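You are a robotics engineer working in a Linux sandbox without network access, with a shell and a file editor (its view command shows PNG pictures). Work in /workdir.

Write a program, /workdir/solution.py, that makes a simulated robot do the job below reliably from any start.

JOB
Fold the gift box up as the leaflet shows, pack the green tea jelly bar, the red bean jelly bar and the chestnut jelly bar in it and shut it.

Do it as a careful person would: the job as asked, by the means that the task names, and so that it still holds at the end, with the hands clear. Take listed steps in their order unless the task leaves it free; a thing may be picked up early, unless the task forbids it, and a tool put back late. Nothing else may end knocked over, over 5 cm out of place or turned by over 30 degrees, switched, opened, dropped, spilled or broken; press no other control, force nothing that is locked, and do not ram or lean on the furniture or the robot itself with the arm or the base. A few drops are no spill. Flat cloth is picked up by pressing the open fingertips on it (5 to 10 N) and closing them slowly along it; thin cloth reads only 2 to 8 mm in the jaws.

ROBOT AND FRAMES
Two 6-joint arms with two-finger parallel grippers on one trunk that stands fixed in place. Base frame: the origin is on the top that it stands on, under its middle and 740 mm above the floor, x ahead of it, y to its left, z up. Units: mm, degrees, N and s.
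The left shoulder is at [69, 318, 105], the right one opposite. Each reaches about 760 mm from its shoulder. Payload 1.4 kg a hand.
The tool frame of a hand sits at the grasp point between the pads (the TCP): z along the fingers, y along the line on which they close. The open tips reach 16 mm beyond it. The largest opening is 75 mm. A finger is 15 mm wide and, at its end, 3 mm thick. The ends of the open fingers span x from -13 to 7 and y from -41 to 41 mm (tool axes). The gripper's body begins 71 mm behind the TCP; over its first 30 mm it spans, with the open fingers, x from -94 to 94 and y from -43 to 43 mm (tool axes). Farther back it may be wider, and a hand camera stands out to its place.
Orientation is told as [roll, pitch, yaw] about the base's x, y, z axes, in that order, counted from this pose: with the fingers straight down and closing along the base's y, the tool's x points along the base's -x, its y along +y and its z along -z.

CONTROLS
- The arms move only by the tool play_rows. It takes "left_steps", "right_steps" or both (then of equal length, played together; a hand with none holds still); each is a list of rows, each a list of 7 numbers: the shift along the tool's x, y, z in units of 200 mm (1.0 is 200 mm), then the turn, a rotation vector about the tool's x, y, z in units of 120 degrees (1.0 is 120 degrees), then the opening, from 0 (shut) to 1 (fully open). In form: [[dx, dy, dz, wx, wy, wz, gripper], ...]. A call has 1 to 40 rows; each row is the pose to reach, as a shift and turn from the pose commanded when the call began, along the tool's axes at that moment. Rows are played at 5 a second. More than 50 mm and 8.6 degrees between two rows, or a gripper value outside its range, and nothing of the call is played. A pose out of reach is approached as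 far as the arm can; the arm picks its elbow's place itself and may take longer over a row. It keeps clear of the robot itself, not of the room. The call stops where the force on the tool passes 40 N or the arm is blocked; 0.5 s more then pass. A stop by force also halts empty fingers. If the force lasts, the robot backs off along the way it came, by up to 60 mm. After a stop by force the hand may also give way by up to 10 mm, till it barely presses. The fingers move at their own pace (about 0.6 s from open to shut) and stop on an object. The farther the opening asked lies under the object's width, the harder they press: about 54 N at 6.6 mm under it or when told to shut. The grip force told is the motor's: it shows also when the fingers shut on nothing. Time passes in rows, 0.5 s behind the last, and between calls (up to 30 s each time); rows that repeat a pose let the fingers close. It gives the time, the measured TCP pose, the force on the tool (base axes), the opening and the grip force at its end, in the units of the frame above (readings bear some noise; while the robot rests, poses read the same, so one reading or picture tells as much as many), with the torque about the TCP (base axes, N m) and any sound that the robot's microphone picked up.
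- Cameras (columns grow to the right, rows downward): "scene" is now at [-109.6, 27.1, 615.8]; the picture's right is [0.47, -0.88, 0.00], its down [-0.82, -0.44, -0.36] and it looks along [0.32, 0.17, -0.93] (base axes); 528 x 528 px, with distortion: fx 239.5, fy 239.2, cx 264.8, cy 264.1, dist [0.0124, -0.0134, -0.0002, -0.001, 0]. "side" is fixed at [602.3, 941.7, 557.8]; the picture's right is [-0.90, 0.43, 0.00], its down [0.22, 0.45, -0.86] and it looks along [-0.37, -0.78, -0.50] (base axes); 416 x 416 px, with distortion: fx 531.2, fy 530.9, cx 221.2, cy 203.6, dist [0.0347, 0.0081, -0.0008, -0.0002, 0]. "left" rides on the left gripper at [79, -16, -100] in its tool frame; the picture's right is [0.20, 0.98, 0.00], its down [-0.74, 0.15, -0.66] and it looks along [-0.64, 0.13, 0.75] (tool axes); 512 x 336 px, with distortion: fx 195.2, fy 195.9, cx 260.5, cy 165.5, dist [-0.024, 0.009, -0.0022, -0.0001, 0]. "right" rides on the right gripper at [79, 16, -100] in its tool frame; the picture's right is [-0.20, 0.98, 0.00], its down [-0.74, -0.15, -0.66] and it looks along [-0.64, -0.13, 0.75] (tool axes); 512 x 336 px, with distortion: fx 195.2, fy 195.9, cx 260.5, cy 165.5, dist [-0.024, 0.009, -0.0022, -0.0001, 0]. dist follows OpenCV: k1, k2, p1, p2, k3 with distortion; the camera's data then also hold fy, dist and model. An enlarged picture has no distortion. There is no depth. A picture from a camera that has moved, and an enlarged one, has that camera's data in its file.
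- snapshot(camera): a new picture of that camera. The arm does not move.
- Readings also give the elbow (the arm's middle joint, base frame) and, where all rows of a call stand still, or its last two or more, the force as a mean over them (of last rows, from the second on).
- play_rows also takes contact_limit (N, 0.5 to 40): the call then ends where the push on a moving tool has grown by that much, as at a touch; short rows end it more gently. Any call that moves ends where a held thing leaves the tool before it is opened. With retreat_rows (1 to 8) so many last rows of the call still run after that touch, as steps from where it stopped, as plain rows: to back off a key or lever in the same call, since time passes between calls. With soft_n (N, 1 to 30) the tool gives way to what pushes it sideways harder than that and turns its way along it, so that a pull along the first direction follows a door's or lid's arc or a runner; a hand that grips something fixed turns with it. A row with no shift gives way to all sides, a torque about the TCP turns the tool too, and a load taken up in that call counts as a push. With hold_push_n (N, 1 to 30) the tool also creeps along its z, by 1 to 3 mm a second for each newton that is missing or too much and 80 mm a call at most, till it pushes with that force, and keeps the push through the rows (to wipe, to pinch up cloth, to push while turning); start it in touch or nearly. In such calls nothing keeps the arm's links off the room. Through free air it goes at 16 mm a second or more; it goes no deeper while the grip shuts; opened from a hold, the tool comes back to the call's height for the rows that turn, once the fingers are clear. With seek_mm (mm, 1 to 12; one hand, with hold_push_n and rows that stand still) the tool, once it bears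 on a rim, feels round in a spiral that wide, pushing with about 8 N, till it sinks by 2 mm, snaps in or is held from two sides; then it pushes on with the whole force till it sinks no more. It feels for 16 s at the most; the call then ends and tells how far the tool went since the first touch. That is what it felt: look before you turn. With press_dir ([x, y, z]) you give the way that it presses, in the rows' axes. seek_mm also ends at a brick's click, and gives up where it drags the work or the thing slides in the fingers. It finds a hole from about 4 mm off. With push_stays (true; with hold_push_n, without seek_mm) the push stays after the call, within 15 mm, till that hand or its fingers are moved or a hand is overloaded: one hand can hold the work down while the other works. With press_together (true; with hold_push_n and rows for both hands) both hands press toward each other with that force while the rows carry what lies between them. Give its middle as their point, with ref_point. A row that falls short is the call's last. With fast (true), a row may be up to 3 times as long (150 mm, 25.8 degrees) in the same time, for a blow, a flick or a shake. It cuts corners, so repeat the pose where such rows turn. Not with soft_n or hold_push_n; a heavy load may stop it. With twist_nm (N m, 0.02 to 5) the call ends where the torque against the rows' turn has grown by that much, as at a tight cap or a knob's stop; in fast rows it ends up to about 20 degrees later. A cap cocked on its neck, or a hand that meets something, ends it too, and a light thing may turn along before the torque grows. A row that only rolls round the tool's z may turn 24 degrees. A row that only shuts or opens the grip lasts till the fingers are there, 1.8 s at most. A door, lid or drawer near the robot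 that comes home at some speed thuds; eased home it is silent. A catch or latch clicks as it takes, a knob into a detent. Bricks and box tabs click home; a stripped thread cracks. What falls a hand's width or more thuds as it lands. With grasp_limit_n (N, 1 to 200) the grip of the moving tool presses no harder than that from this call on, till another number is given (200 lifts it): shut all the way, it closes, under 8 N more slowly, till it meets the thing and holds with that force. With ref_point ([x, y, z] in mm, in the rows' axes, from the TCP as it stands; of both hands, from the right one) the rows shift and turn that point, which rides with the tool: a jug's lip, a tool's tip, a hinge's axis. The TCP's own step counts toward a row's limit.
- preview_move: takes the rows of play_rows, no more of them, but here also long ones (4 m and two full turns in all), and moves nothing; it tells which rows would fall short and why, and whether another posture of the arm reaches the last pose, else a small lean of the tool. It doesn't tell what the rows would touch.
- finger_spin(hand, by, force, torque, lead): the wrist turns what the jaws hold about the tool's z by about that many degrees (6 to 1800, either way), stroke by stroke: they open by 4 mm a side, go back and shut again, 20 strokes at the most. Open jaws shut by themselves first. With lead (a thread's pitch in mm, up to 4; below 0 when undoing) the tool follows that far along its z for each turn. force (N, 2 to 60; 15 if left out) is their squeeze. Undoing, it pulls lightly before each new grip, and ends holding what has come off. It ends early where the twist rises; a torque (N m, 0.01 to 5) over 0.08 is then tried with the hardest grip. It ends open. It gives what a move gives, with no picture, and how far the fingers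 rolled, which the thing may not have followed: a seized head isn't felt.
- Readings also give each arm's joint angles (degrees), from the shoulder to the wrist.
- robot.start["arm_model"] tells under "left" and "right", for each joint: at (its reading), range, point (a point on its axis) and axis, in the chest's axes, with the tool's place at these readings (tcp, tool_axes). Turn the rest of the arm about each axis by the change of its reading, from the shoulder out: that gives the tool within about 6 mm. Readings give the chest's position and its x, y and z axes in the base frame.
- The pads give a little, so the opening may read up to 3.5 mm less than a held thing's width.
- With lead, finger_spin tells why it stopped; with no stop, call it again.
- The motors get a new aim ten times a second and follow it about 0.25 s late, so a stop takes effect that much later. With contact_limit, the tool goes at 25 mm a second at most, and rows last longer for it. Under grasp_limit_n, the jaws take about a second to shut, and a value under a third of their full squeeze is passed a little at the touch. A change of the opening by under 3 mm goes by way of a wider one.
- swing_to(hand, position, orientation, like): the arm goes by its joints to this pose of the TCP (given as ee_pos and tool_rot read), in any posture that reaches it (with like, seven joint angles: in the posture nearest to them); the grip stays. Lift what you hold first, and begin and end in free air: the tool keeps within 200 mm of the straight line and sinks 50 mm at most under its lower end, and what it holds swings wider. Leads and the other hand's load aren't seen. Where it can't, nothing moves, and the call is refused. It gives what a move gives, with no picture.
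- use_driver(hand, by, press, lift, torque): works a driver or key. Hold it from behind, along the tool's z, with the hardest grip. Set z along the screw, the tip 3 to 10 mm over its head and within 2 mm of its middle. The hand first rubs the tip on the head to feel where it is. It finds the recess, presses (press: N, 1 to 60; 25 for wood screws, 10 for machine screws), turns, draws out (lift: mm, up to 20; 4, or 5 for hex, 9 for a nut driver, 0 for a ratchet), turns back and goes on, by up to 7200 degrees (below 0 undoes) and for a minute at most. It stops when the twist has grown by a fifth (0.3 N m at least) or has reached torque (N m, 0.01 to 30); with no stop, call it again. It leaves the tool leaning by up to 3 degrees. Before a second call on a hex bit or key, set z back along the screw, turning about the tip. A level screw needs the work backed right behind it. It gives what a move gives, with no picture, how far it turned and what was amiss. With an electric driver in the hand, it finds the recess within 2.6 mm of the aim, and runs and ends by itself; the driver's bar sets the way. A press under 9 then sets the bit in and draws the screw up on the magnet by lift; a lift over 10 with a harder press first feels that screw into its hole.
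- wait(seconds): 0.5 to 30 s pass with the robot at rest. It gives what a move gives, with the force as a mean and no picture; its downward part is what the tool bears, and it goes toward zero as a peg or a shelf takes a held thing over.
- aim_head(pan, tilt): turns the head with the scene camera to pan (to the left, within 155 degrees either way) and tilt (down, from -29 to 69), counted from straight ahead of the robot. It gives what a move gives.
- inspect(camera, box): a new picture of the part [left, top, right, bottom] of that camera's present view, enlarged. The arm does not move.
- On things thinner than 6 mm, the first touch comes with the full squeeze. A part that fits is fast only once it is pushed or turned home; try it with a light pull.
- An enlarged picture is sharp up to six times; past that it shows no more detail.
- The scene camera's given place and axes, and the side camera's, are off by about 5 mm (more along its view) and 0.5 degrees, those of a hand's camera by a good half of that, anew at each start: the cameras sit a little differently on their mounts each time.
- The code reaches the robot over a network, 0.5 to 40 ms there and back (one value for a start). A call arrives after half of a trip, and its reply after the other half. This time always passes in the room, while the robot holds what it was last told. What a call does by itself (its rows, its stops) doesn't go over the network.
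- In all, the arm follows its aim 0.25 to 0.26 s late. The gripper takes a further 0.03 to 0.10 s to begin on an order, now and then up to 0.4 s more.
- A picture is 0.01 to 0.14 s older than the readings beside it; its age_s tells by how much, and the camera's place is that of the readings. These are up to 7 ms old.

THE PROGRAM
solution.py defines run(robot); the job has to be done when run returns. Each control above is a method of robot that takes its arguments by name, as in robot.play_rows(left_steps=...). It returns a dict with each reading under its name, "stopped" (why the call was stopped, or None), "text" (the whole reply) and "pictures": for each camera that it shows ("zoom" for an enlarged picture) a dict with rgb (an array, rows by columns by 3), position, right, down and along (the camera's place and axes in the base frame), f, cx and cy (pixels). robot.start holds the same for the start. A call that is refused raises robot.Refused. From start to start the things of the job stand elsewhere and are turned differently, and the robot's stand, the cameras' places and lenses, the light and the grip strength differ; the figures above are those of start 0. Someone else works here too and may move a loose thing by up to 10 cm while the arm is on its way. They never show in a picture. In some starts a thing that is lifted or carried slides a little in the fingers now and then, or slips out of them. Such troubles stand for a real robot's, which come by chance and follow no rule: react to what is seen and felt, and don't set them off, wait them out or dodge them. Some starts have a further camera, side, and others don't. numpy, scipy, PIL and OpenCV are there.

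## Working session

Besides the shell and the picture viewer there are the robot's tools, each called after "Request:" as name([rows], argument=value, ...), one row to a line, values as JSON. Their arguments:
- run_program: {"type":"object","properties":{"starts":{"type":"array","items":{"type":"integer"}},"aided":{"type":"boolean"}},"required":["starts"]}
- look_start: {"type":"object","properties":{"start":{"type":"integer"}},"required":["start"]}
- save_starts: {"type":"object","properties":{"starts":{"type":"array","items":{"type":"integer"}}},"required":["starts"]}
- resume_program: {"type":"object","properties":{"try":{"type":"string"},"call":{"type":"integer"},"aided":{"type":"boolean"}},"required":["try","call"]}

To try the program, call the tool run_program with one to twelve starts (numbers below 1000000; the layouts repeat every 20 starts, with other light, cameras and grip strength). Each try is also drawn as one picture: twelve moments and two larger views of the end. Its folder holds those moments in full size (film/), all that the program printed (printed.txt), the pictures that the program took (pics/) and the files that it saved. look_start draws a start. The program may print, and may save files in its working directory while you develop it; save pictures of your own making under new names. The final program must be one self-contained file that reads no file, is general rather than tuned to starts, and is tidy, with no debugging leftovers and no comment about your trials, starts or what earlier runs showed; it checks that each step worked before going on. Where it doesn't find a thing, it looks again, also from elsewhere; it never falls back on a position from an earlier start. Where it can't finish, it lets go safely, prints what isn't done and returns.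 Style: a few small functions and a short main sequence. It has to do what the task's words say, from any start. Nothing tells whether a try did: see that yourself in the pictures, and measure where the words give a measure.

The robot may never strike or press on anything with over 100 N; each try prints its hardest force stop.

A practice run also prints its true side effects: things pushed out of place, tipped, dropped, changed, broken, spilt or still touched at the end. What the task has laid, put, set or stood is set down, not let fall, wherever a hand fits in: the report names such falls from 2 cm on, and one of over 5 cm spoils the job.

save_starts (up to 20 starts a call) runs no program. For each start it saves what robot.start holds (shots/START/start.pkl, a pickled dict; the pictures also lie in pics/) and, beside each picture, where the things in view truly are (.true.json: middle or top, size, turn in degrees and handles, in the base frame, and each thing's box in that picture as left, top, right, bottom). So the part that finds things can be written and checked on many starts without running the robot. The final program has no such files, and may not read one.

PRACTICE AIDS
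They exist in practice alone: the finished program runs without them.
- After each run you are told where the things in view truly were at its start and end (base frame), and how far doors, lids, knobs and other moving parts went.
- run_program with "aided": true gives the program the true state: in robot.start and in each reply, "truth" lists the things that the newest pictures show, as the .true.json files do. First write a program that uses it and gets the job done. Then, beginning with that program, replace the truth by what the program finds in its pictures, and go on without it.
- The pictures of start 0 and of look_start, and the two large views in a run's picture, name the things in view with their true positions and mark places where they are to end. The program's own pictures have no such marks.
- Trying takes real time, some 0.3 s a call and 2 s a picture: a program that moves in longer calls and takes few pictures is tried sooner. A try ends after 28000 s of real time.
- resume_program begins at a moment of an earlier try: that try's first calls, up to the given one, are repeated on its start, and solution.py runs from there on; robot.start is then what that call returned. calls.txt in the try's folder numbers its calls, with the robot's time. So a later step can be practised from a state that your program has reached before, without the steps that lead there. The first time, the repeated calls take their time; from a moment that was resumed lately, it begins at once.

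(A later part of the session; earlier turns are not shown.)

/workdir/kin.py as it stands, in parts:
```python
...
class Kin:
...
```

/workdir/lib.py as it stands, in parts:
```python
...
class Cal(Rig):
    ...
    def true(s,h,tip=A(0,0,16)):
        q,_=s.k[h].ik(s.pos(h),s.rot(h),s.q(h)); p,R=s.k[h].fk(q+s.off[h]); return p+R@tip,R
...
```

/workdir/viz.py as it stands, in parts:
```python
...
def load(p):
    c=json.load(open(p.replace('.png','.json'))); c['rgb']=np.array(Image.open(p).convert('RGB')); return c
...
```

```bash
cd /workdir; ls; cat lib.py; cat kin.py
```

```text
__pycache__
boxm.py
cal0.pkl
fit.py
fit0.pkl
kin.py
lib.py
pics
runs
shots
solution.py
start0
t1.py
t2.py
tmp
viz.py
import numpy as np, json, time
from scipy.spatial.transform import Rotation as Rot
np.set_printoptions(precision=1,suppress=True,linewidth=200)
DOWN=np.diag([-1.,1.,-1.])
HANDS=('left','right')
def rpy2R(rpy): return Rot.from_euler('xyz',rpy,degrees=True).as_matrix()@DOWN
def R2rpy(R): return Rot.from_matrix(R@DOWN).as_euler('xyz',degrees=True)
def rv(v): return Rot.from_rotvec(np.asarray(v,float),degrees=True).as_matrix()
def logR(R): return Rot.from_matrix(R).as_rotvec(degrees=True)
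def A(*x): return np.array(x,float)
def project(c,P):
    P=np.asarray(P,float)-np.array(c['position'])
    x=P@np.array(c['right']); y=P@np.array(c['down']); z=P@np.array(c['along'])
    x=x/z;y=y/z
    if 'dist' in c:
        k1,k2,p1,p2,k3=c['dist']; r=x*x+y*y; k=1+k1*r+k2*r*r+k3*r**3
        x,y=x*k+2*p1*x*y+p2*(r+2*x*x),y*k+p1*(r+2*y*y)+2*p2*x*y
    return np.stack([c['f']*x+c['cx'],c.get('fy',c['f'])*y+c['cy']],-1)
def short(n): return n.replace('gift box ','').replace('left ','R').replace('right ','L').replace(' wall','').replace(' ','')
class Rig:
    def __init__(s,robot):
        s.robot=robot; s.r=robot.start; s.cams=dict(robot.start['pictures'])
        s.cmd={h:(s.pos(h),s.rot(h),min(1,s.r[h+'_gripper_width']/75)) for h in HANDS}
    def pos(s,h): return np.array(s.r[h+'_ee_pos'])
    def rot(s,h): return rpy2R(s.r[h+'_tool_rot'])
    def path(s,step=30,astep=8,hold=0,quiet=False,**kw):
        W={h:[s.cmd[h]]+list(kw.pop(h)) for h in HANDS if h in kw}
        for h,w in W.items():
            for i in range(1,len(w)):
                x=tuple(w[i])+(None,)*3; w[i]=tuple(w[i-1][j] if x[j] is None else x[j] for j in range(3))
        rows={h:[] for h in W}
        for i in range(1,len(next(iter(W.values())))):
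            n=int(max(max(1,np.ceil(np.linalg.norm(w[i][0]-w[i-1][0])/step),np.ceil(np.linalg.norm(logR(w[i-1][1].T@w[i][1]))/astep)) for w in W.values()))
            for h,w in W.items():
                a,b=w[i-1],w[i]; d=logR(a[1].T@b[1])
                rows[h]+=[(a[0]+(b[0]-a[0])*k/n,a[1]@rv(d*k/n),b[2]) for k in range(1,n+1)]
        for h in W: rows[h]+=[rows[h][-1]]*hold
        N=len(next(iter(rows.values()))); i=0
        while i<N:
            n=min(40,N-i)
            while any(np.linalg.norm(logR(s.cmd[h][1].T@x[1]))>110 or np.abs(s.cmd[h][1].T@(x[0]-s.cmd[h][0])).max()>600 for h in W for x in rows[h][i:i+n]): n-=1
            args={}
            for h in W:
                p0,R0,_=s.cmd[h]
                args[h+'_steps']=[[float(x) for x in (*(R0.T@(p-p0)/200),*(logR(R0.T@R)/120),g)] for p,R,g in rows[h][i:i+n]]
            s.r=s.robot.play_rows(**args,**kw)
            for h in W: s.cmd[h]=rows[h][i+n-1]
            i+=n
            bad=[l for l in s.r['text'].split('\n') if 'reach' in l or 'sound' in l or 'heard' in l]
            if bad: print('!!',bad)
            if s.r['stopped'] or any('reach' in b for b in bad):
                for h in W: s.cmd[h]=(s.pos(h),s.rot(h),s.cmd[h][2])
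                break
        if not quiet:
            for h in W: s.show(h)
        return s.r
    def move(s,h,p=None,R=None,g=None,**kw): return s.path(**{h:[(p,R,g)]},**kw)
    def show(s,h):
        r=s.r
        print(f"t={r['clock']:.0f}",h[0],'cmd',s.cmd[h][0],'d',s.pos(h)-s.cmd[h][0],logR(s.rot(h)@s.cmd[h][1].T),'F',r[h+'_force'],'w',r[h+'_gripper_width'],r['stopped'] or '')
    def snap(s,name):
        x=s.robot.snapshot(camera=name); s.r={**s.r,**x}; s.cams[name]=x['pictures'][name]; return s.cams[name]
    def zoom(s,name,P,half):
        c=s.cams[name]; u=project(c,P); k=half*c['f']/((np.array(P)-c['position'])@c['along']); H,W=c['rgb'].shape[:2]
        k=min(k,H/2-1); u=np.clip(u,k,[W-k,H-k])
        s.r={**s.r,**s.robot.inspect(camera=name,box=[int(u[0]-k),int(u[1]-k),int(u[0]+k),int(u[1]+k)])}; return s.r['pictures']['zoom']
    def truth(s):
        T=s.r.get('truth',[])
        print('   T',*[f"box{t['centre']} {t['yaw']-90:.0f} tilt{t['tilt']}" for t in T if t['name']=='gift box'],*[f"{short(t['name'])}={t['now']:.0f}" for t in T if t.get('now')])
from kin import Kin
KP=A(80,80,80,10,10,10)
class Cal(Rig):
    """poses are true fingertip poses"""
    def __init__(s,robot,off):
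        Rig.__init__(s,robot); import pickle
        st=pickle.load(open('/workdir/shots/0/start.pkl','rb')); s.k={h:Kin(st,h) for h in HANDS}; s.off=off
    def q(s,h): return np.array(s.r[h+'_joint angles'])[[0,1,3,4,5,6]]
    def true(s,h,tip=A(0,0,16)):
        q,_=s.k[h].ik(s.pos(h),s.rot(h),s.q(h)); p,R=s.k[h].fk(q+s.off[h]); return p+R@tip,R
    def aim(s,h,p,R,g,F=None,tip=A(0,0,16)):
        k=s.k[h]; q,e=k.ik(p-R@tip,R,[60,10,110,60,90,0])
        if e>1 or k.margin(q).min()<0: print('IK!',h,p,q)
        if F is not None: q=q+np.degrees(k.jac(q)[2].T@np.r_[F,np.cross(R@tip,F)]/1000/KP)
        return (*k.fk(q-s.off[h]),g)
    def ang(s,n): return {short(t['name']):t.get('now') for t in s.r['truth']}.get(n,-99)
OFF0={'left':A(-.81,.32,.99,-.6,-1.74,-2.05),'right':A(-.55,1.69,.03,1,.84,-4.41)}
import numpy as np
from scipy.spatial.transform import Rotation as Rot
J=[0,1,3,4,5,6]
def skew(a): return np.array([[0,-a[2],a[1]],[a[2],0,-a[0]],[-a[1],a[0],0]])
class Kin:
    def __init__(s,start,h):
        m=start['arm_model'][h]; c=np.array(start['chest position'])
        s.at=np.array(m['at'])[J]; s.ax=np.array(m['axis'])[J]; s.ax/=np.linalg.norm(s.ax,axis=1)[:,None]
        s.pt=np.array(m['point'])[J]+c; s.rng=np.array(m['range'])[J]
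        s.p0=np.array(m['tcp'])+c; s.R0=Rot.from_matrix(np.array(m['tool_axes']).T).as_matrix()
        s.K=[skew(a) for a in s.ax]; s.K2=[k@k for k in s.K]
    def fk(s,q,full=False):
        R=np.eye(3); t=np.zeros(3); A=[];P=[];Fr=[]
        for i in range(6):
            A.append(R@s.ax[i]); P.append(R@s.pt[i]+t)
            a=np.radians(q[i]-s.at[i]); Q=np.eye(3)+np.sin(a)*s.K[i]+(1-np.cos(a))*s.K2[i]
            t=t+R@(s.pt[i]-Q@s.pt[i]); R=R@Q; Fr.append((R,t))
        p=R@s.p0+t; Rt=R@s.R0
        return (p,Rt,np.array(A),np.array(P),Fr) if full else (p,Rt)
    def jac(s,q):
        p,R,A,P,_=s.fk(q,True)
        return p,R,np.vstack([np.cross(A,p-P).T,A.T])
    def ik(s,p,R,q0=None,clip=False):
        q=np.array(s.at if q0 is None else q0,float)
        for it in range(60):
            pc,Rc,Jm=s.jac(q)
            e=np.r_[p-pc,200*Rot.from_matrix(R@Rc.T).as_rotvec()]
            if np.linalg.norm(e)<0.05: break
            Jm[3:]*=200
            d=np.degrees(np.linalg.solve(Jm.T@Jm+25*np.eye(6),Jm.T@e))
            q=q+d*min(1,20/np.abs(d).max())
            if clip: q=np.clip(q,s.rng[:,0],s.rng[:,1])
        return q,np.linalg.norm(e)
    def margin(s,q): return np.minimum(q-s.rng[:,0],s.rng[:,1]-q)
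```

```bash
cd /workdir; cat boxm.py; cat fit.py; cat viz.py; cat solution.py; ls runs; ls start0/pics; ls shots/0 shots/0/pics
```

```text
import numpy as np
from lib import rv
def mirror(P): return [(u,-v) for u,v in P]
# flat outline of each panel in the box frame (u toward front wall, v left); hinge point, hinge axis (+ = folding up), parent
def panels():
    P={}
    P['base']=(None,None,None,[(56,95.5),(-56,95.5),(-56,-95.5),(56,-95.5)])
    P['front']=('base',(56,0),(0,-1),[(56,93),(107.5,93),(107.5,10.5),(100,7.5),(97,0),(100,-7.5),(107.5,-10.5),(107.5,-93),(56,-93)])
    P['back']=('base',(-56,0),(0,1),[(-56,93),(-107.5,93),(-107.5,-93),(-56,-93)])
    P['lid']=('back',(-107.5,0),(0,1),[(-107.5,88),(-216,88),(-216,-88),(-107.5,-88)])
    P['tuck']=('lid',(-216,0),(0,1),[(-216,83),(-241,83),(-252,80),(-260,72),(-263,61),(-263,-61),(-260,-72),(-252,-80),(-241,-83),(-216,-83)])
    for n,s in (('L',1),('R',-1)):
        f=lambda Q:[(u,s*v) for u,v in Q]
        P['fear'+n]=('front',(0,93*s),(s,0),f([(58,93),(58,141),(62,144.5),(90.5,144.5),(104,120),(106,93)]))
        P['bear'+n]=('back',(0,93*s),(s,0),f([(-58,93),(-58,141),(-62,144.5),(-90.5,144.5),(-104,120),(-106,93)]))
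        P['outer'+n]=('base',(0,95.5*s),(s,0),f([(56.5,95.5),(56.5,147),(-56.5,147),(-56.5,95.5)]))
        P['top'+n]=('outer'+n,(0,147*s),(s,0),f([(54,147),(53.7,152),(-53.7,152),(-54,147)]))
        P['inner'+n]=('top'+n,(0,152*s),(s,0),f([(53.7,152),(51,202),(-51,202),(-53.7,152)]))
        P['wing'+n]=('lid',(0,88*s),(s,0),f([(-109.5,88),(-110.5,94),(-114,101),(-121,109),(-131,117),(-143,124.5),(-155,131),(-196,131),(-212,88)]))
    return P
PAN=panels()
def frames(ang):
    F={}
    for n,(par,pt,ax,_) in PAN.items():
        if par is None: F[n]=(np.eye(3),np.zeros(3)); continue
        R,t=F[par]; Q=rv(np.array([*ax,0.])*ang.get(n,0)); p=np.array([*pt,1.])
        F[n]=(R@Q,t+R@(p-Q@p))
    return F
def outlines(ang,x,y,yaw,z=2.):
    Rb=rv([0,0,yaw]); c=np.array([x,y,0.])
    return {n:(np.array([[u,v,z] for u,v in PAN[n][3]])@R.T+t)@Rb.T+c for n,(R,t) in frames(ang).items()}
import numpy as np, cv2
from lib import *
from boxm import PAN
from scipy.ndimage import gaussian_filter1d
SLOTS=[[(su*u,sv*v) for u,v in ((17.5,88.7),(41,88.7),(41,92.7),(17.5,92.7))] for su in(1,-1) for sv in (1,-1)]
def flat_edges(step=4):
    polys=[np.float32(p[3]) for p in PAN.values()]
    def card(q): return any(cv2.pointPolygonTest(p,(float(q[0]),float(q[1])),False)>=0 for p in polys) and not any(cv2.pointPolygonTest(np.float32(s),(float(q[0]),float(q[1])),False)>=0 for s in SLOTS)
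    P=[];N=[]
    for poly in polys+[np.float32(s) for s in SLOTS]:
        for a,b in zip(poly,np.roll(poly,-1,0)):
            L=np.linalg.norm(b-a); n=max(1,int(L/step)); t=(b-a)/L; m=A(-t[1],t[0])
            for k in range(n):
                q=a+(b-a)*(k+.5)/n
                i,o=card(q+m*2.8),card(q-m*2.8)
                if i!=o: P.append([*q,1.8]); N.append([*(m if i else -m),0])
    return np.array(P),np.array(N)
FP,FN=flat_edges()
def chroma(rgb):
    x=np.log(rgb.astype(np.float32)+6)
    return (x[...,2]+x[...,1])/2-x[...,0]
def sample(im,px): 
    return cv2.remap(im,px[...,0].astype(np.float32),px[...,1].astype(np.float32),cv2.INTER_LINEAR,borderMode=cv2.BORDER_REPLICATE)
def campose(c): return np.array(c['position'],float),Rot.from_matrix(np.array([c['right'],c['down'],c['along']]).T).as_matrix()
def withpose(c,p,R): return dict(c,position=p,right=R[:,0],down=R[:,1],along=R[:,2])
def edge_px(c,P,N):
    px=project(c,P); T=np.cross(N,[0,0,1.]); t=project(c,P+T*.5)-px; n=np.stack([-t[:,1],t[:,0]],1); n/=np.linalg.norm(n,axis=1)[:,None]+1e-9
    n*=np.sign(((project(c,P+N*.5)-px)*n).sum(1))[:,None]
    H,W=c['rgb'].shape[:2]; d=(P-c['position'])@c['along']
    ok=(d>30)&(d>0.5*np.linalg.norm(P-c['position'],axis=1))&(px>4).all(1)&(px<[W-5,H-5]).all(1)
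    return px,n,ok
def fit_cam(c,P,N,center,sr=4.,sp=6.,verbose=False):
    F=chroma(c['rgb']); G=cv2.GaussianBlur(c['rgb'].astype(np.float32).mean(2),(0,0),1); lit=np.float32(G>0.35*np.percentile(G,85))
    p0,R0=campose(c)
    def cam(x): Q=rv(x[:3]); return withpose(c,center+Q@(p0-center)+x[3:],Q@R0)
    Fb=cv2.GaussianBlur(F,(0,0),2.5); best=(-1,None); rng=np.random.default_rng(0)
    def score(x):
        px,n,ok=edge_px(cam(x),P[::2],N[::2]); a,b=(px+n*3)[None],(px-n*3)[None]
        return (np.clip(sample(Fb,a)-sample(Fb,b),-.05,.1)*sample(lit,a)*sample(lit,b))[0][ok].sum()
    S=np.r_[[sr]*3,[sp]*3]; X=rng.normal(size=(500,6))*S*.8
    for it in range(5):
        sc=np.array([score(x) for x in X]); E=X[np.argsort(-sc)[:12]]
        X=np.vstack([E,E[rng.integers(12,size=150)]+rng.normal(size=(150,6))*S*.3*.7**it])
    x=E[0]; Fs=cv2.GaussianBlur(F,(0,0),.7)
    for R in (6,5,4,3,3,2.5):
        px,n,ok=edge_px(cam(x),P,N); s=np.arange(-R-3,R+3.01,.25)
        Q=px[:,None]+s[None,:,None]*n[:,None]; g=gaussian_filter1d(sample(Fs,Q),3,axis=1,order=1)[:,12:-12]*4
        k=g.argmax(1); w=g.max(1); off=s[12:-12][k]
        ok&=(w>.015)&(k>0)&(k<g.shape[1]-1)&(sample(lit,Q).min(1)>.5)
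        tgt=px+off[:,None]*n
        for j in range(3):
            f=lambda x:((project(cam(x),P[ok])-tgt[ok])*n[ok]).sum(1)
            r=f(x); Jm=np.stack([(f(x+e*.01)-r)/.01 for e in np.eye(6)],1); W=np.minimum(w[ok]/.06,1)/(1+(r/(R/5))**2)
            H=Jm.T@(W[:,None]*Jm)+np.diag(1/S**2); x=x-np.linalg.solve(H,Jm.T@(W*r)+x/S**2)
    return x,cam(x),H,ok.sum(),np.median(np.abs(r)),(P[ok],tgt[ok],n[ok],W)
import numpy as np, json, cv2, sys, glob
from PIL import Image
def load(p):
    c=json.load(open(p.replace('.png','.json'))); c['rgb']=np.array(Image.open(p).convert('RGB')); return c
def project(c,P):
    P=np.asarray(P,float)-np.array(c['position'])
    x=P@np.array(c['right']); y=P@np.array(c['down']); z=P@np.array(c['along'])
    x=x/z;y=y/z
    if 'dist' in c:
        k1,k2,p1,p2,k3=c['dist']; r=x*x+y*y; k=1+k1*r+k2*r*r+k3*r**3
        x,y=x*k+2*p1*x*y+p2*(r+2*x*x),y*k+p1*(r+2*y*y)+2*p2*x*y
    return np.stack([c['f']*x+c['cx'],c.get('fy',c['f'])*y+c['cy']],-1)
def tile(paths,out,cols=3,h=528):
    ims=[np.array(Image.open(p).convert('RGB')) if isinstance(p,str) else p for p in paths]
    ims=[cv2.resize(i,(int(i.shape[1]*h/i.shape[0]),h),interpolation=cv2.INTER_AREA if i.shape[0]>h else cv2.INTER_CUBIC) for i in ims]
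    for i,p in zip(ims,paths):
        if isinstance(p,str): cv2.putText(i,p.split('/')[-1][:-4],(4,16),0,0.5,(255,255,0),1)
    rows=[np.hstack(ims[i:i+cols]) for i in range(0,len(ims),cols)]
    W=max(r.shape[1] for r in rows)
    Image.fromarray(np.vstack([np.pad(r,((0,0),(0,W-r.shape[1]),(0,0))) for r in rows])).save(out)
if __name__=='__main__':
    d=sorted(glob.glob('runs/*'))[-1] if sys.argv[1]=='last' else glob.glob('runs/'+sys.argv[1]+'*')[0]
    cols=int(sys.argv[2]); h=int(sys.argv[3])
    ps=[p for p in sorted(glob.glob(d+'/pics/*.png')) if '/000_' not in p]
    if len(sys.argv)>4: ps=eval('ps['+sys.argv[4]+']')
    print(d,len(ps)); tile(ps,'tmp/a.png',cols,h)
def overlay(c,polys,k=2,col=(255,0,255)):
    im=cv2.resize(c['rgb'],None,fx=k,fy=k,interpolation=cv2.INTER_CUBIC)
    for P in polys:
        Q=np.vstack([np.linspace(P[i],P[(i+1)%len(P)],6) for i in range(len(P))])
        if (((Q-c['position'])@np.array(c['along']))<10).any(): continue
        cv2.polylines(im,[np.int32((project(c,Q)*k+(k-1)/2)*16)],True,col,1,cv2.LINE_AA,4)
    return im
import sys; sys.path.insert(0,'/workdir')
from lib import *
def run(robot):
    g=Cal(robot,OFF0)
    Rb=rv([0,0,-4]); B=lambda u,v,z: A(202,97,0)+Rb@A(u,v,z); U=lambda p: Rb.T@(p-B(0,0,0))
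    RH=Rb@rv([20,-20,0])@rpy2R([0,0,90])
    H=lambda z,F=None,u=-80: g.aim('right',B(u,15,z),RH,0,F)
    def Rw(t): return Rb@rv([0,t,0])@rpy2R([0,0,-90])
    W=lambda u,z,F=None,t=0: g.aim('left',B(u,25,z),Rw(t),0,F)
    def rep(n): print(n,'ang',g.ang('front'),'tip',U(g.true('left')[0]),'F',Rb.T@g.r['left_force'],end=' | ')
    g.cmd['right']=g.aim('right',B(-45,15,0),RH,0,A(0,0,-16))
    g.path(right=[H(0,u=-47),H(20,u=-47)],step=10,hold=1,quiet=True); g.path(right=[H(20),H(2),H(0,A(0,0,-12))],step=10,quiet=True); g.truth()
    def face(a):
        c,s=np.cos(np.radians(a)),np.sin(np.radians(a)); return W(56+36*c+3*s,36*s-3*c-3,Rb@A(-4*s,0,4*c),15)
    for i,a in enumerate((110,140,160,180,200,200)):
        g.path(left=[W(112,16,None,15)]+[face(x) for x in range(50,a+1,10)],step=10,hold=1,quiet=True); rep(a)
        if i==5: g.r=robot.wait(seconds=10)
        g.path(left=[face(x) for x in range(a-20,69,-20)]+[W(112,28,None,15)],step=20,quiet=True); rep('rest'); print()
        if g.ang('front')<40: return
    g.r=robot.wait(seconds=15); rep('later')
    g.truth()
002_start0
003_start0
004_start0
005_start0
006_start0
007_start0
008_start0
009_start0
010_start0
011_start0
012_start0
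013_start0
014_start0
015_start0
016_start0
017_start0
000_left.json
000_left.png
000_right.json
000_right.png
000_scene.json
000_scene.png
000_side.json
000_side.png
shots/0:
pics
start.pkl

shots/0/pics:
000_left.json
000_left.png
000_left.true.json
000_right.json
000_right.png
000_right.true.json
000_scene.json
000_scene.png
000_scene.true.json
000_side.json
000_side.png
000_side.true.json
```

View /workdir/start0/pics/000_scene.png

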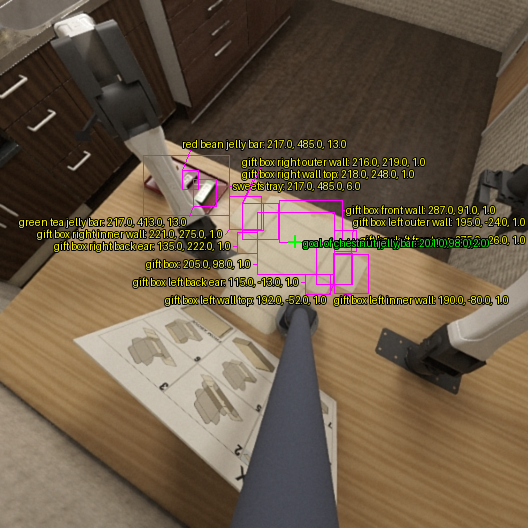

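View /workdir/start0/pics/000_side.png

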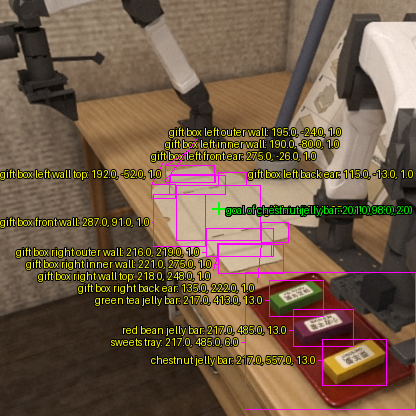

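```bash
cd /workdir; cat shots/0/pics/000_scene.true.json | python3 -c "
import json,sys
d=json.load(sys.stdin)
for t in (d if isinstance(d,list) else d.get('things',d)): print(t)
"; ls runs/017_start0 runs/017_start0/*; ls tmp pics
```

```text
{'name': 'gift box', 'centre': [205.0, 98.0, 1.0], 'size': [191.0, 112.0, 2.0], 'yaw': 85.0, 'tilt': 0, 'foot_top_z': [0.0, 2.0], 'box': [257, 212, 334, 274]}
{'name': 'green tea jelly bar', 'centre': [217.0, 413.0, 13.0], 'size': [82.0, 30.0, 18.0], 'yaw': 3.0, 'tilt': 0, 'foot_top_z': [4.0, 22.0], 'box': [193, 179, 216, 206]}
{'name': 'gift box inside', 'top': [201.0, 98.0, 2.0], 'size': [152.0, 86.0], 'yaw': 85.0}
{'name': 'red bean jelly bar', 'centre': [217.0, 485.0, 13.0], 'size': [82.0, 30.0, 18.0], 'yaw': -4.0, 'tilt': 0, 'foot_top_z': [4.0, 22.0], 'box': [182, 170, 198, 189]}
{'name': 'chestnut jelly bar', 'centre': [217.0, 557.0, 13.0], 'size': [82.0, 30.0, 18.0], 'yaw': 2.0, 'tilt': 0, 'foot_top_z': [4.0, 22.0]}
{'name': 'sweets tray', 'centre': [217.0, 485.0, 6.0], 'size': [140.0, 240.0, 12.0], 'yaw': 0.0, 'tilt': 0, 'foot_top_z': [0.0, 12.0], 'box': [143, 155, 229, 215]}
{'name': 'gift box left front ear', 'centre': [275.0, -26.0, 1.0], 'handles': [[270.0, -46.0, 1.0]], 'moves': 'turns', 'axis': [-1.0, 0.09, 0.0], 'pivot': [280.0, -2.0, 1.0], 'now': -0.0, 'shut_open': [90.0, 0.0], 'box': [334, 230, 356, 251]}
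{'name': 'gift box left inner wall', 'centre': [190.0, -80.0, 1.0], 'handles': [[189.0, -97.0, 1.0]], 'moves': 'turns', 'axis': [-1.0, 0.09, 0.0], 'pivot': [192.0, -54.0, 1.0], 'now': 0.0, 'shut_open': [90.0, 0.0], 'box': [334, 254, 368, 293]}
{'name': 'gift box left wall top', 'centre': [192.0, -52.0, 1.0], 'moves': 'turns', 'axis': [-1.0, 0.09, 0.0], 'pivot': [193.0, -49.0, 1.0], 'now': 0.0, 'shut_open': [90.0, 0.0], 'box': [333, 253, 352, 284]}
{'name': 'gift box left outer wall', 'centre': [195.0, -24.0, 1.0], 'moves': 'turns', 'axis': [-1.0, 0.09, 0.0], 'pivot': [197.0, 2.0, 1.0], 'now': -0.0, 'shut_open': [90.0, 0.0], 'box': [316, 243, 351, 284]}
{'name': 'gift box right inner wall', 'centre': [221.0, 275.0, 1.0], 'handles': [[222.0, 293.0, 1.0]], 'moves': 'turns', 'axis': [1.0, -0.09, 0.0], 'pivot': [218.0, 250.0, 1.0], 'now': 0.0, 'shut_open': [90.0, 0.0], 'box': [229, 196, 261, 229]}
{'name': 'gift box right wall top', 'centre': [218.0, 248.0, 1.0], 'moves': 'turns', 'axis': [1.0, -0.09, 0.0], 'pivot': [218.0, 245.0, 1.0], 'now': 0.0, 'shut_open': [90.0, 0.0], 'box': [242, 203, 263, 230]}
{'name': 'gift box left back ear', 'centre': [115.0, -13.0, 1.0], 'handles': [[117.0, -32.0, 1.0]], 'moves': 'turns', 'axis': [-1.0, 0.09, 0.0], 'pivot': [115.0, 12.0, 1.0], 'now': 0.0, 'shut_open': [90.0, 0.0], 'box': [305, 274, 330, 294]}
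{'name': 'gift box front wall', 'centre': [287.0, 91.0, 1.0], 'moves': 'turns', 'axis': [-0.09, -1.0, 0.0], 'pivot': [261.0, 93.0, 1.0], 'now': 0.0, 'shut_open': [90.0, 0.0], 'box': [279, 200, 342, 242]}
{'name': 'gift box right outer wall', 'centre': [216.0, 219.0, 1.0], 'moves': 'turns', 'axis': [1.0, -0.09, 0.0], 'pivot': [214.0, 193.0, 1.0], 'now': 0.0, 'shut_open': [90.0, 0.0], 'box': [242, 203, 278, 239]}
{'name': 'gift box right back ear', 'centre': [135.0, 222.0, 1.0], 'handles': [[141.0, 241.0, 1.0]], 'moves': 'turns', 'axis': [1.0, -0.09, 0.0], 'pivot': [131.0, 198.0, 1.0], 'now': 0.0, 'shut_open': [90.0, 0.0], 'box': [237, 232, 257, 253]}
runs/017_start0/calls.txt
runs/017_start0/film.png
runs/017_start0/printed.txt
runs/017_start0/solution.py

runs/017_start0:
calls.txt
film
film.png
printed.txt
solution.py

runs/017_start0/film:
00_27s.png
01_33s.png
02_38s.png
03_44s.png
04_51s.png
05_58s.png
06_58s.png
07_64s.png
08_72s.png
09_82s.png
10_100s.png
11_100s.png
pics:

tmp:
a.png
b.png
scenes0.png
scenes10.png
```

View /workdir/runs/017_start0/film.png

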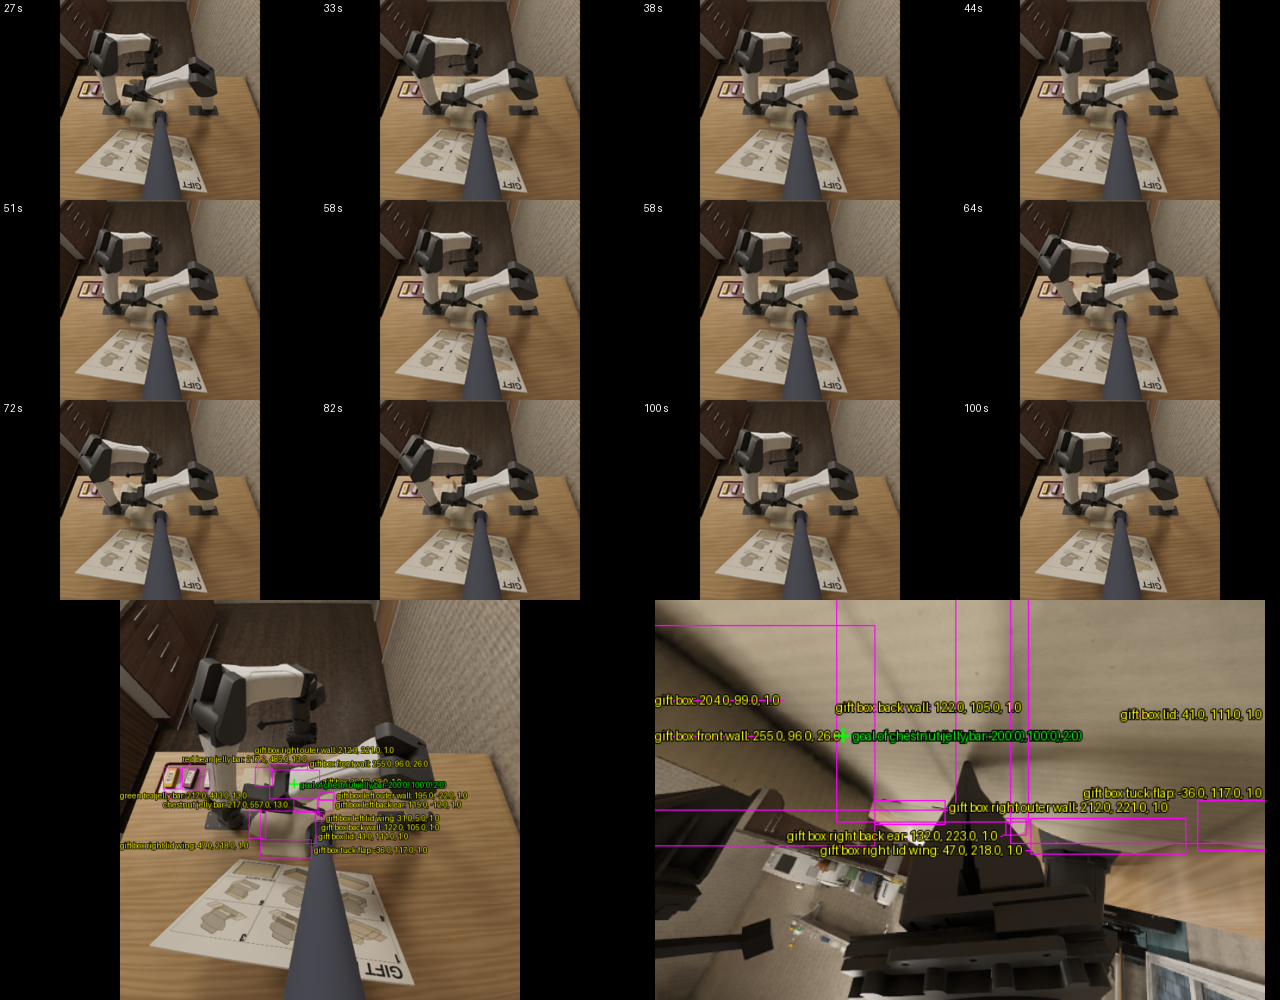

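```bash
cd /workdir; cat runs/017_start0/printed.txt; cat runs/017_start0/calls.txt | head -60; ls runs/00[2-4]*/pics
```

```text
!! ["right hand out of reach, approached as far as the arm can: row 7 (row 7: the arm would meet the robot's body; short by 4.0 mm and 1.0 degrees)"]
   T box[204.0, 98.0, 1.0] -5 tilt0 front=36 Lbackear=0 Router=0
110 ang 117.3 tip [38.  27.8 32.2] F [ 2.1 -0.1  0.5] | rest ang 58.5 tip [111.6  22.5  29.2] F [-0.9  0.8 -0.1] | 
140 ang 139.5 tip [25.2 27.9 23.3] F [2.7 0.2 2.9] | rest ang 71.2 tip [111.4  23.6  28.6] F [-2.5  2.3 -0.3] | 
160 ang 145.0 tip [23.1 27.  19.6] F [2.7 0.3 6.6] | rest ang 77.5 tip [110.8  24.3  28.9] F [-1.2  0.4 -0.2] | 
180 ang 148.8 tip [22.  26.4 16.8] F [ 1.  -1.9 12.6] | rest ang 82.5 tip [110.2  23.9  29.1] F [-1.5  1.1 -1.4] | 
200 ang 151.6 tip [22.1 26.6 14.5] F [ 0.2 -0.7 19.6] | rest ang 86.3 tip [110.1  23.8  29.4] F [ 1.6 -0.9  0.1] | 
200 ang 153.4 tip [20.9 25.9 13.5] F [ 1.3 -2.  22.1] | rest ang 99.5 tip [111.6  24.1  29. ] F [ 1.  -1.   0.4] | 
later ang 99.5 tip [111.4  23.9  28.7] F [-0.1 -0.  -0.5] |    T box[204.0, 99.0, 1.0] -4 tilt0 front=100 Lfrontear=-44
1 1.4 s aim_head
2 1.4 s snapshot
3 1.4 s inspect
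4 6.6 s play_rows
5 11.3 s play_rows
6 14.8 s play_rows
7 18.9 s play_rows
8 20.4 s play_rows
9 21.6 s play_rows
10 23.1 s play_rows
11 24.4 s play_rows
12 25.7 s play_rows
13 26.6 s play_rows
14 28.5 s play_rows
15 31.2 s play_rows
16 33.2 s play_rows
17 36.7 s play_rows
18 38.4 s play_rows
19 42.6 s play_rows
20 44.5 s play_rows
21 49.0 s play_rows
22 51.2 s play_rows
23 56.1 s play_rows
24 58.5 s play_rows
25 63.8 s play_rows
26 66.3 s play_rows
27 71.7 s play_rows
28 82.2 s wait
29 84.7 s play_rows
30 100.2 s wait
runs/002_start0/pics:
000_left.json
000_left.png
000_right.json
000_right.png
000_scene.json
000_scene.png
000_side.json
000_side.png
002_zoom.json
002_zoom.png
003_zoom.json
003_zoom.png
004_zoom.json
004_zoom.png
006_scene.json
006_scene.png
008_scene.json
008_scene.png

runs/003_start0/pics:
000_left.json
000_left.png
000_right.json
000_right.png
000_scene.json
000_scene.png
000_side.json
000_side.png

runs/004_start0/pics:
000_left.json
000_left.png
000_right.json
000_right.png
000_scene.json
000_scene.png
000_side.json
000_side.png
002_zoom.json
002_zoom.png
003_zoom.json
003_zoom.png
004_zoom.json
004_zoom.png
005_zoom.json
005_zoom.png
006_zoom.json
006_zoom.png
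007_zoom.json
007_zoom.png
008_zoom.json
008_zoom.png
011_scene.json
011_scene.png
012_zoom.json
012_zoom.png
```

```bash
cd /workdir; python3 viz.py 004 3 480 ":"
```

```text
runs/004_start0 9
```

View /workdir/tmp/a.png

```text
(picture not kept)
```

```bash
cd /workdir
python3 -c "
import pickle,numpy as np
from lib import *
st=pickle.load(open('shots/0/start.pkl','rb'))
k=Kin(st,'left'); print(k.rng); print(k.pt); print(k.ax.round(2)); print(k.p0); print(k.at)
import json
for i in range(20):
    T=json.load(open(f'shots/{i}/pics/000_scene.true.json'))
    s=pickle.load(open(f'shots/{i}/start.pkl','rb'))
    print(i,[(t['name'][:6],t['centre'][:2],t['yaw']) for t in T if t['name'] in('gift box','sweets tray')],'side' in s['pictures'],s['head pan, tilt'])
"; cat runs/015_start0/solution.py
```

```text
[[-148.  173.]
 [ -88.  118.]
 [   2.  175.]
 [ -88.   88.]
 [   2.  178.]
 [-118.  118.]]
[[ 60.  299.9  64. ]
 [ 69.4 317.6 104.9]
 [114.1 402.5 350.9]
 [231.9 625.6 351.5]
 [251.  662.  278.4]
 [232.8 627.8 242.2]]
[[ 0.   0.  -1. ]
 [-0.9  0.5  0. ]
 [-0.9  0.5  0. ]
 [-0.9  0.5  0. ]
 [ 0.5  0.9  0. ]
 [-0.  -0.   1. ]]
[189.6 630.5 111. ]
[-62.2  21.3  82.3  75.1  90.3 -62. ]
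import sys; sys.path.insert(0,'/workdir')
from lib import *
def run(robot):
    g=Cal(robot,OFF0)
    Rb=rv([0,0,-5]); B=lambda u,v,z: A(205,98,0)+Rb@A(u,v,z); U=lambda p: Rb.T@(p-B(0,0,0))
    RH=Rb@rv([20,-20,0])@rpy2R([0,0,90])
    H=lambda z,F=None,v=15: g.aim('right',B(-45,v,z),RH,0,F)
    def Rw(t): return Rb@rv([0,t,0])@rpy2R([0,0,-90])
    W=lambda u,z,F=None,t=0: g.aim('left',B(u,25,z),Rw(t),0,F)
    g.cmd={'right':H(0,A(0,0,-16)),'left':W(106,-3,Rb@A(-8,0,-2))}
    def rep(n): print(n,'ang',g.ang('front'),'tip',U(g.true('left')[0]),'F',Rb.T@g.r['left_force'],end=' | ')
    def edge(a,N):
        c,s=np.cos(np.radians(a)),np.sin(np.radians(a)); return W(54+51.5*c+0,51.5*s-3,Rb@A(-N,0,0),a/4)
    for a,N in ((8,8),(16,8),(30,8),(40,8),(50,6),(60,5)):
        g.path(left=[edge(a,N)],step=3,quiet=True); rep(a); print()
    g.path(left=[W(125,40),W(120,20)],step=15,quiet=True); rep('rest'); print()
    if g.ang('front')<15: return
    def face(a):
        c,s=np.cos(np.radians(a)),np.sin(np.radians(a)); return W(54+36*c+3*s,36*s-3*c-3,Rb@A(-5*s,0,5*c),30)
    for a in (90,110,130,150,170,190):
        if a==150: g.path(right=[H(40),H(60,v=-150)],quiet=True)
        g.path(left=[W(110,18,None,30)]+[face(x) for x in range(40,a+1,10)],step=10,hold=1,quiet=True); rep(a)
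        g.path(left=[face(x) for x in range(a-20,69,-20)]+[W(120,25,None,30)],step=20,quiet=True); rep('rest'); print()
    g.r=robot.wait(seconds=10); rep('later')
    g.truth()Traceback (most recent call last):
  File "<string>", line 10, in <module>
    print(i,[(t['name'][:6],t['centre'][:2],t['yaw']) for t in T if t['name'] in('gift box','sweets tray')],'side' in s['pictures'],s['head pan, tilt'])
                                                                    ~^^^^^^^^
TypeError: string indices must be integers, not 'str'
```

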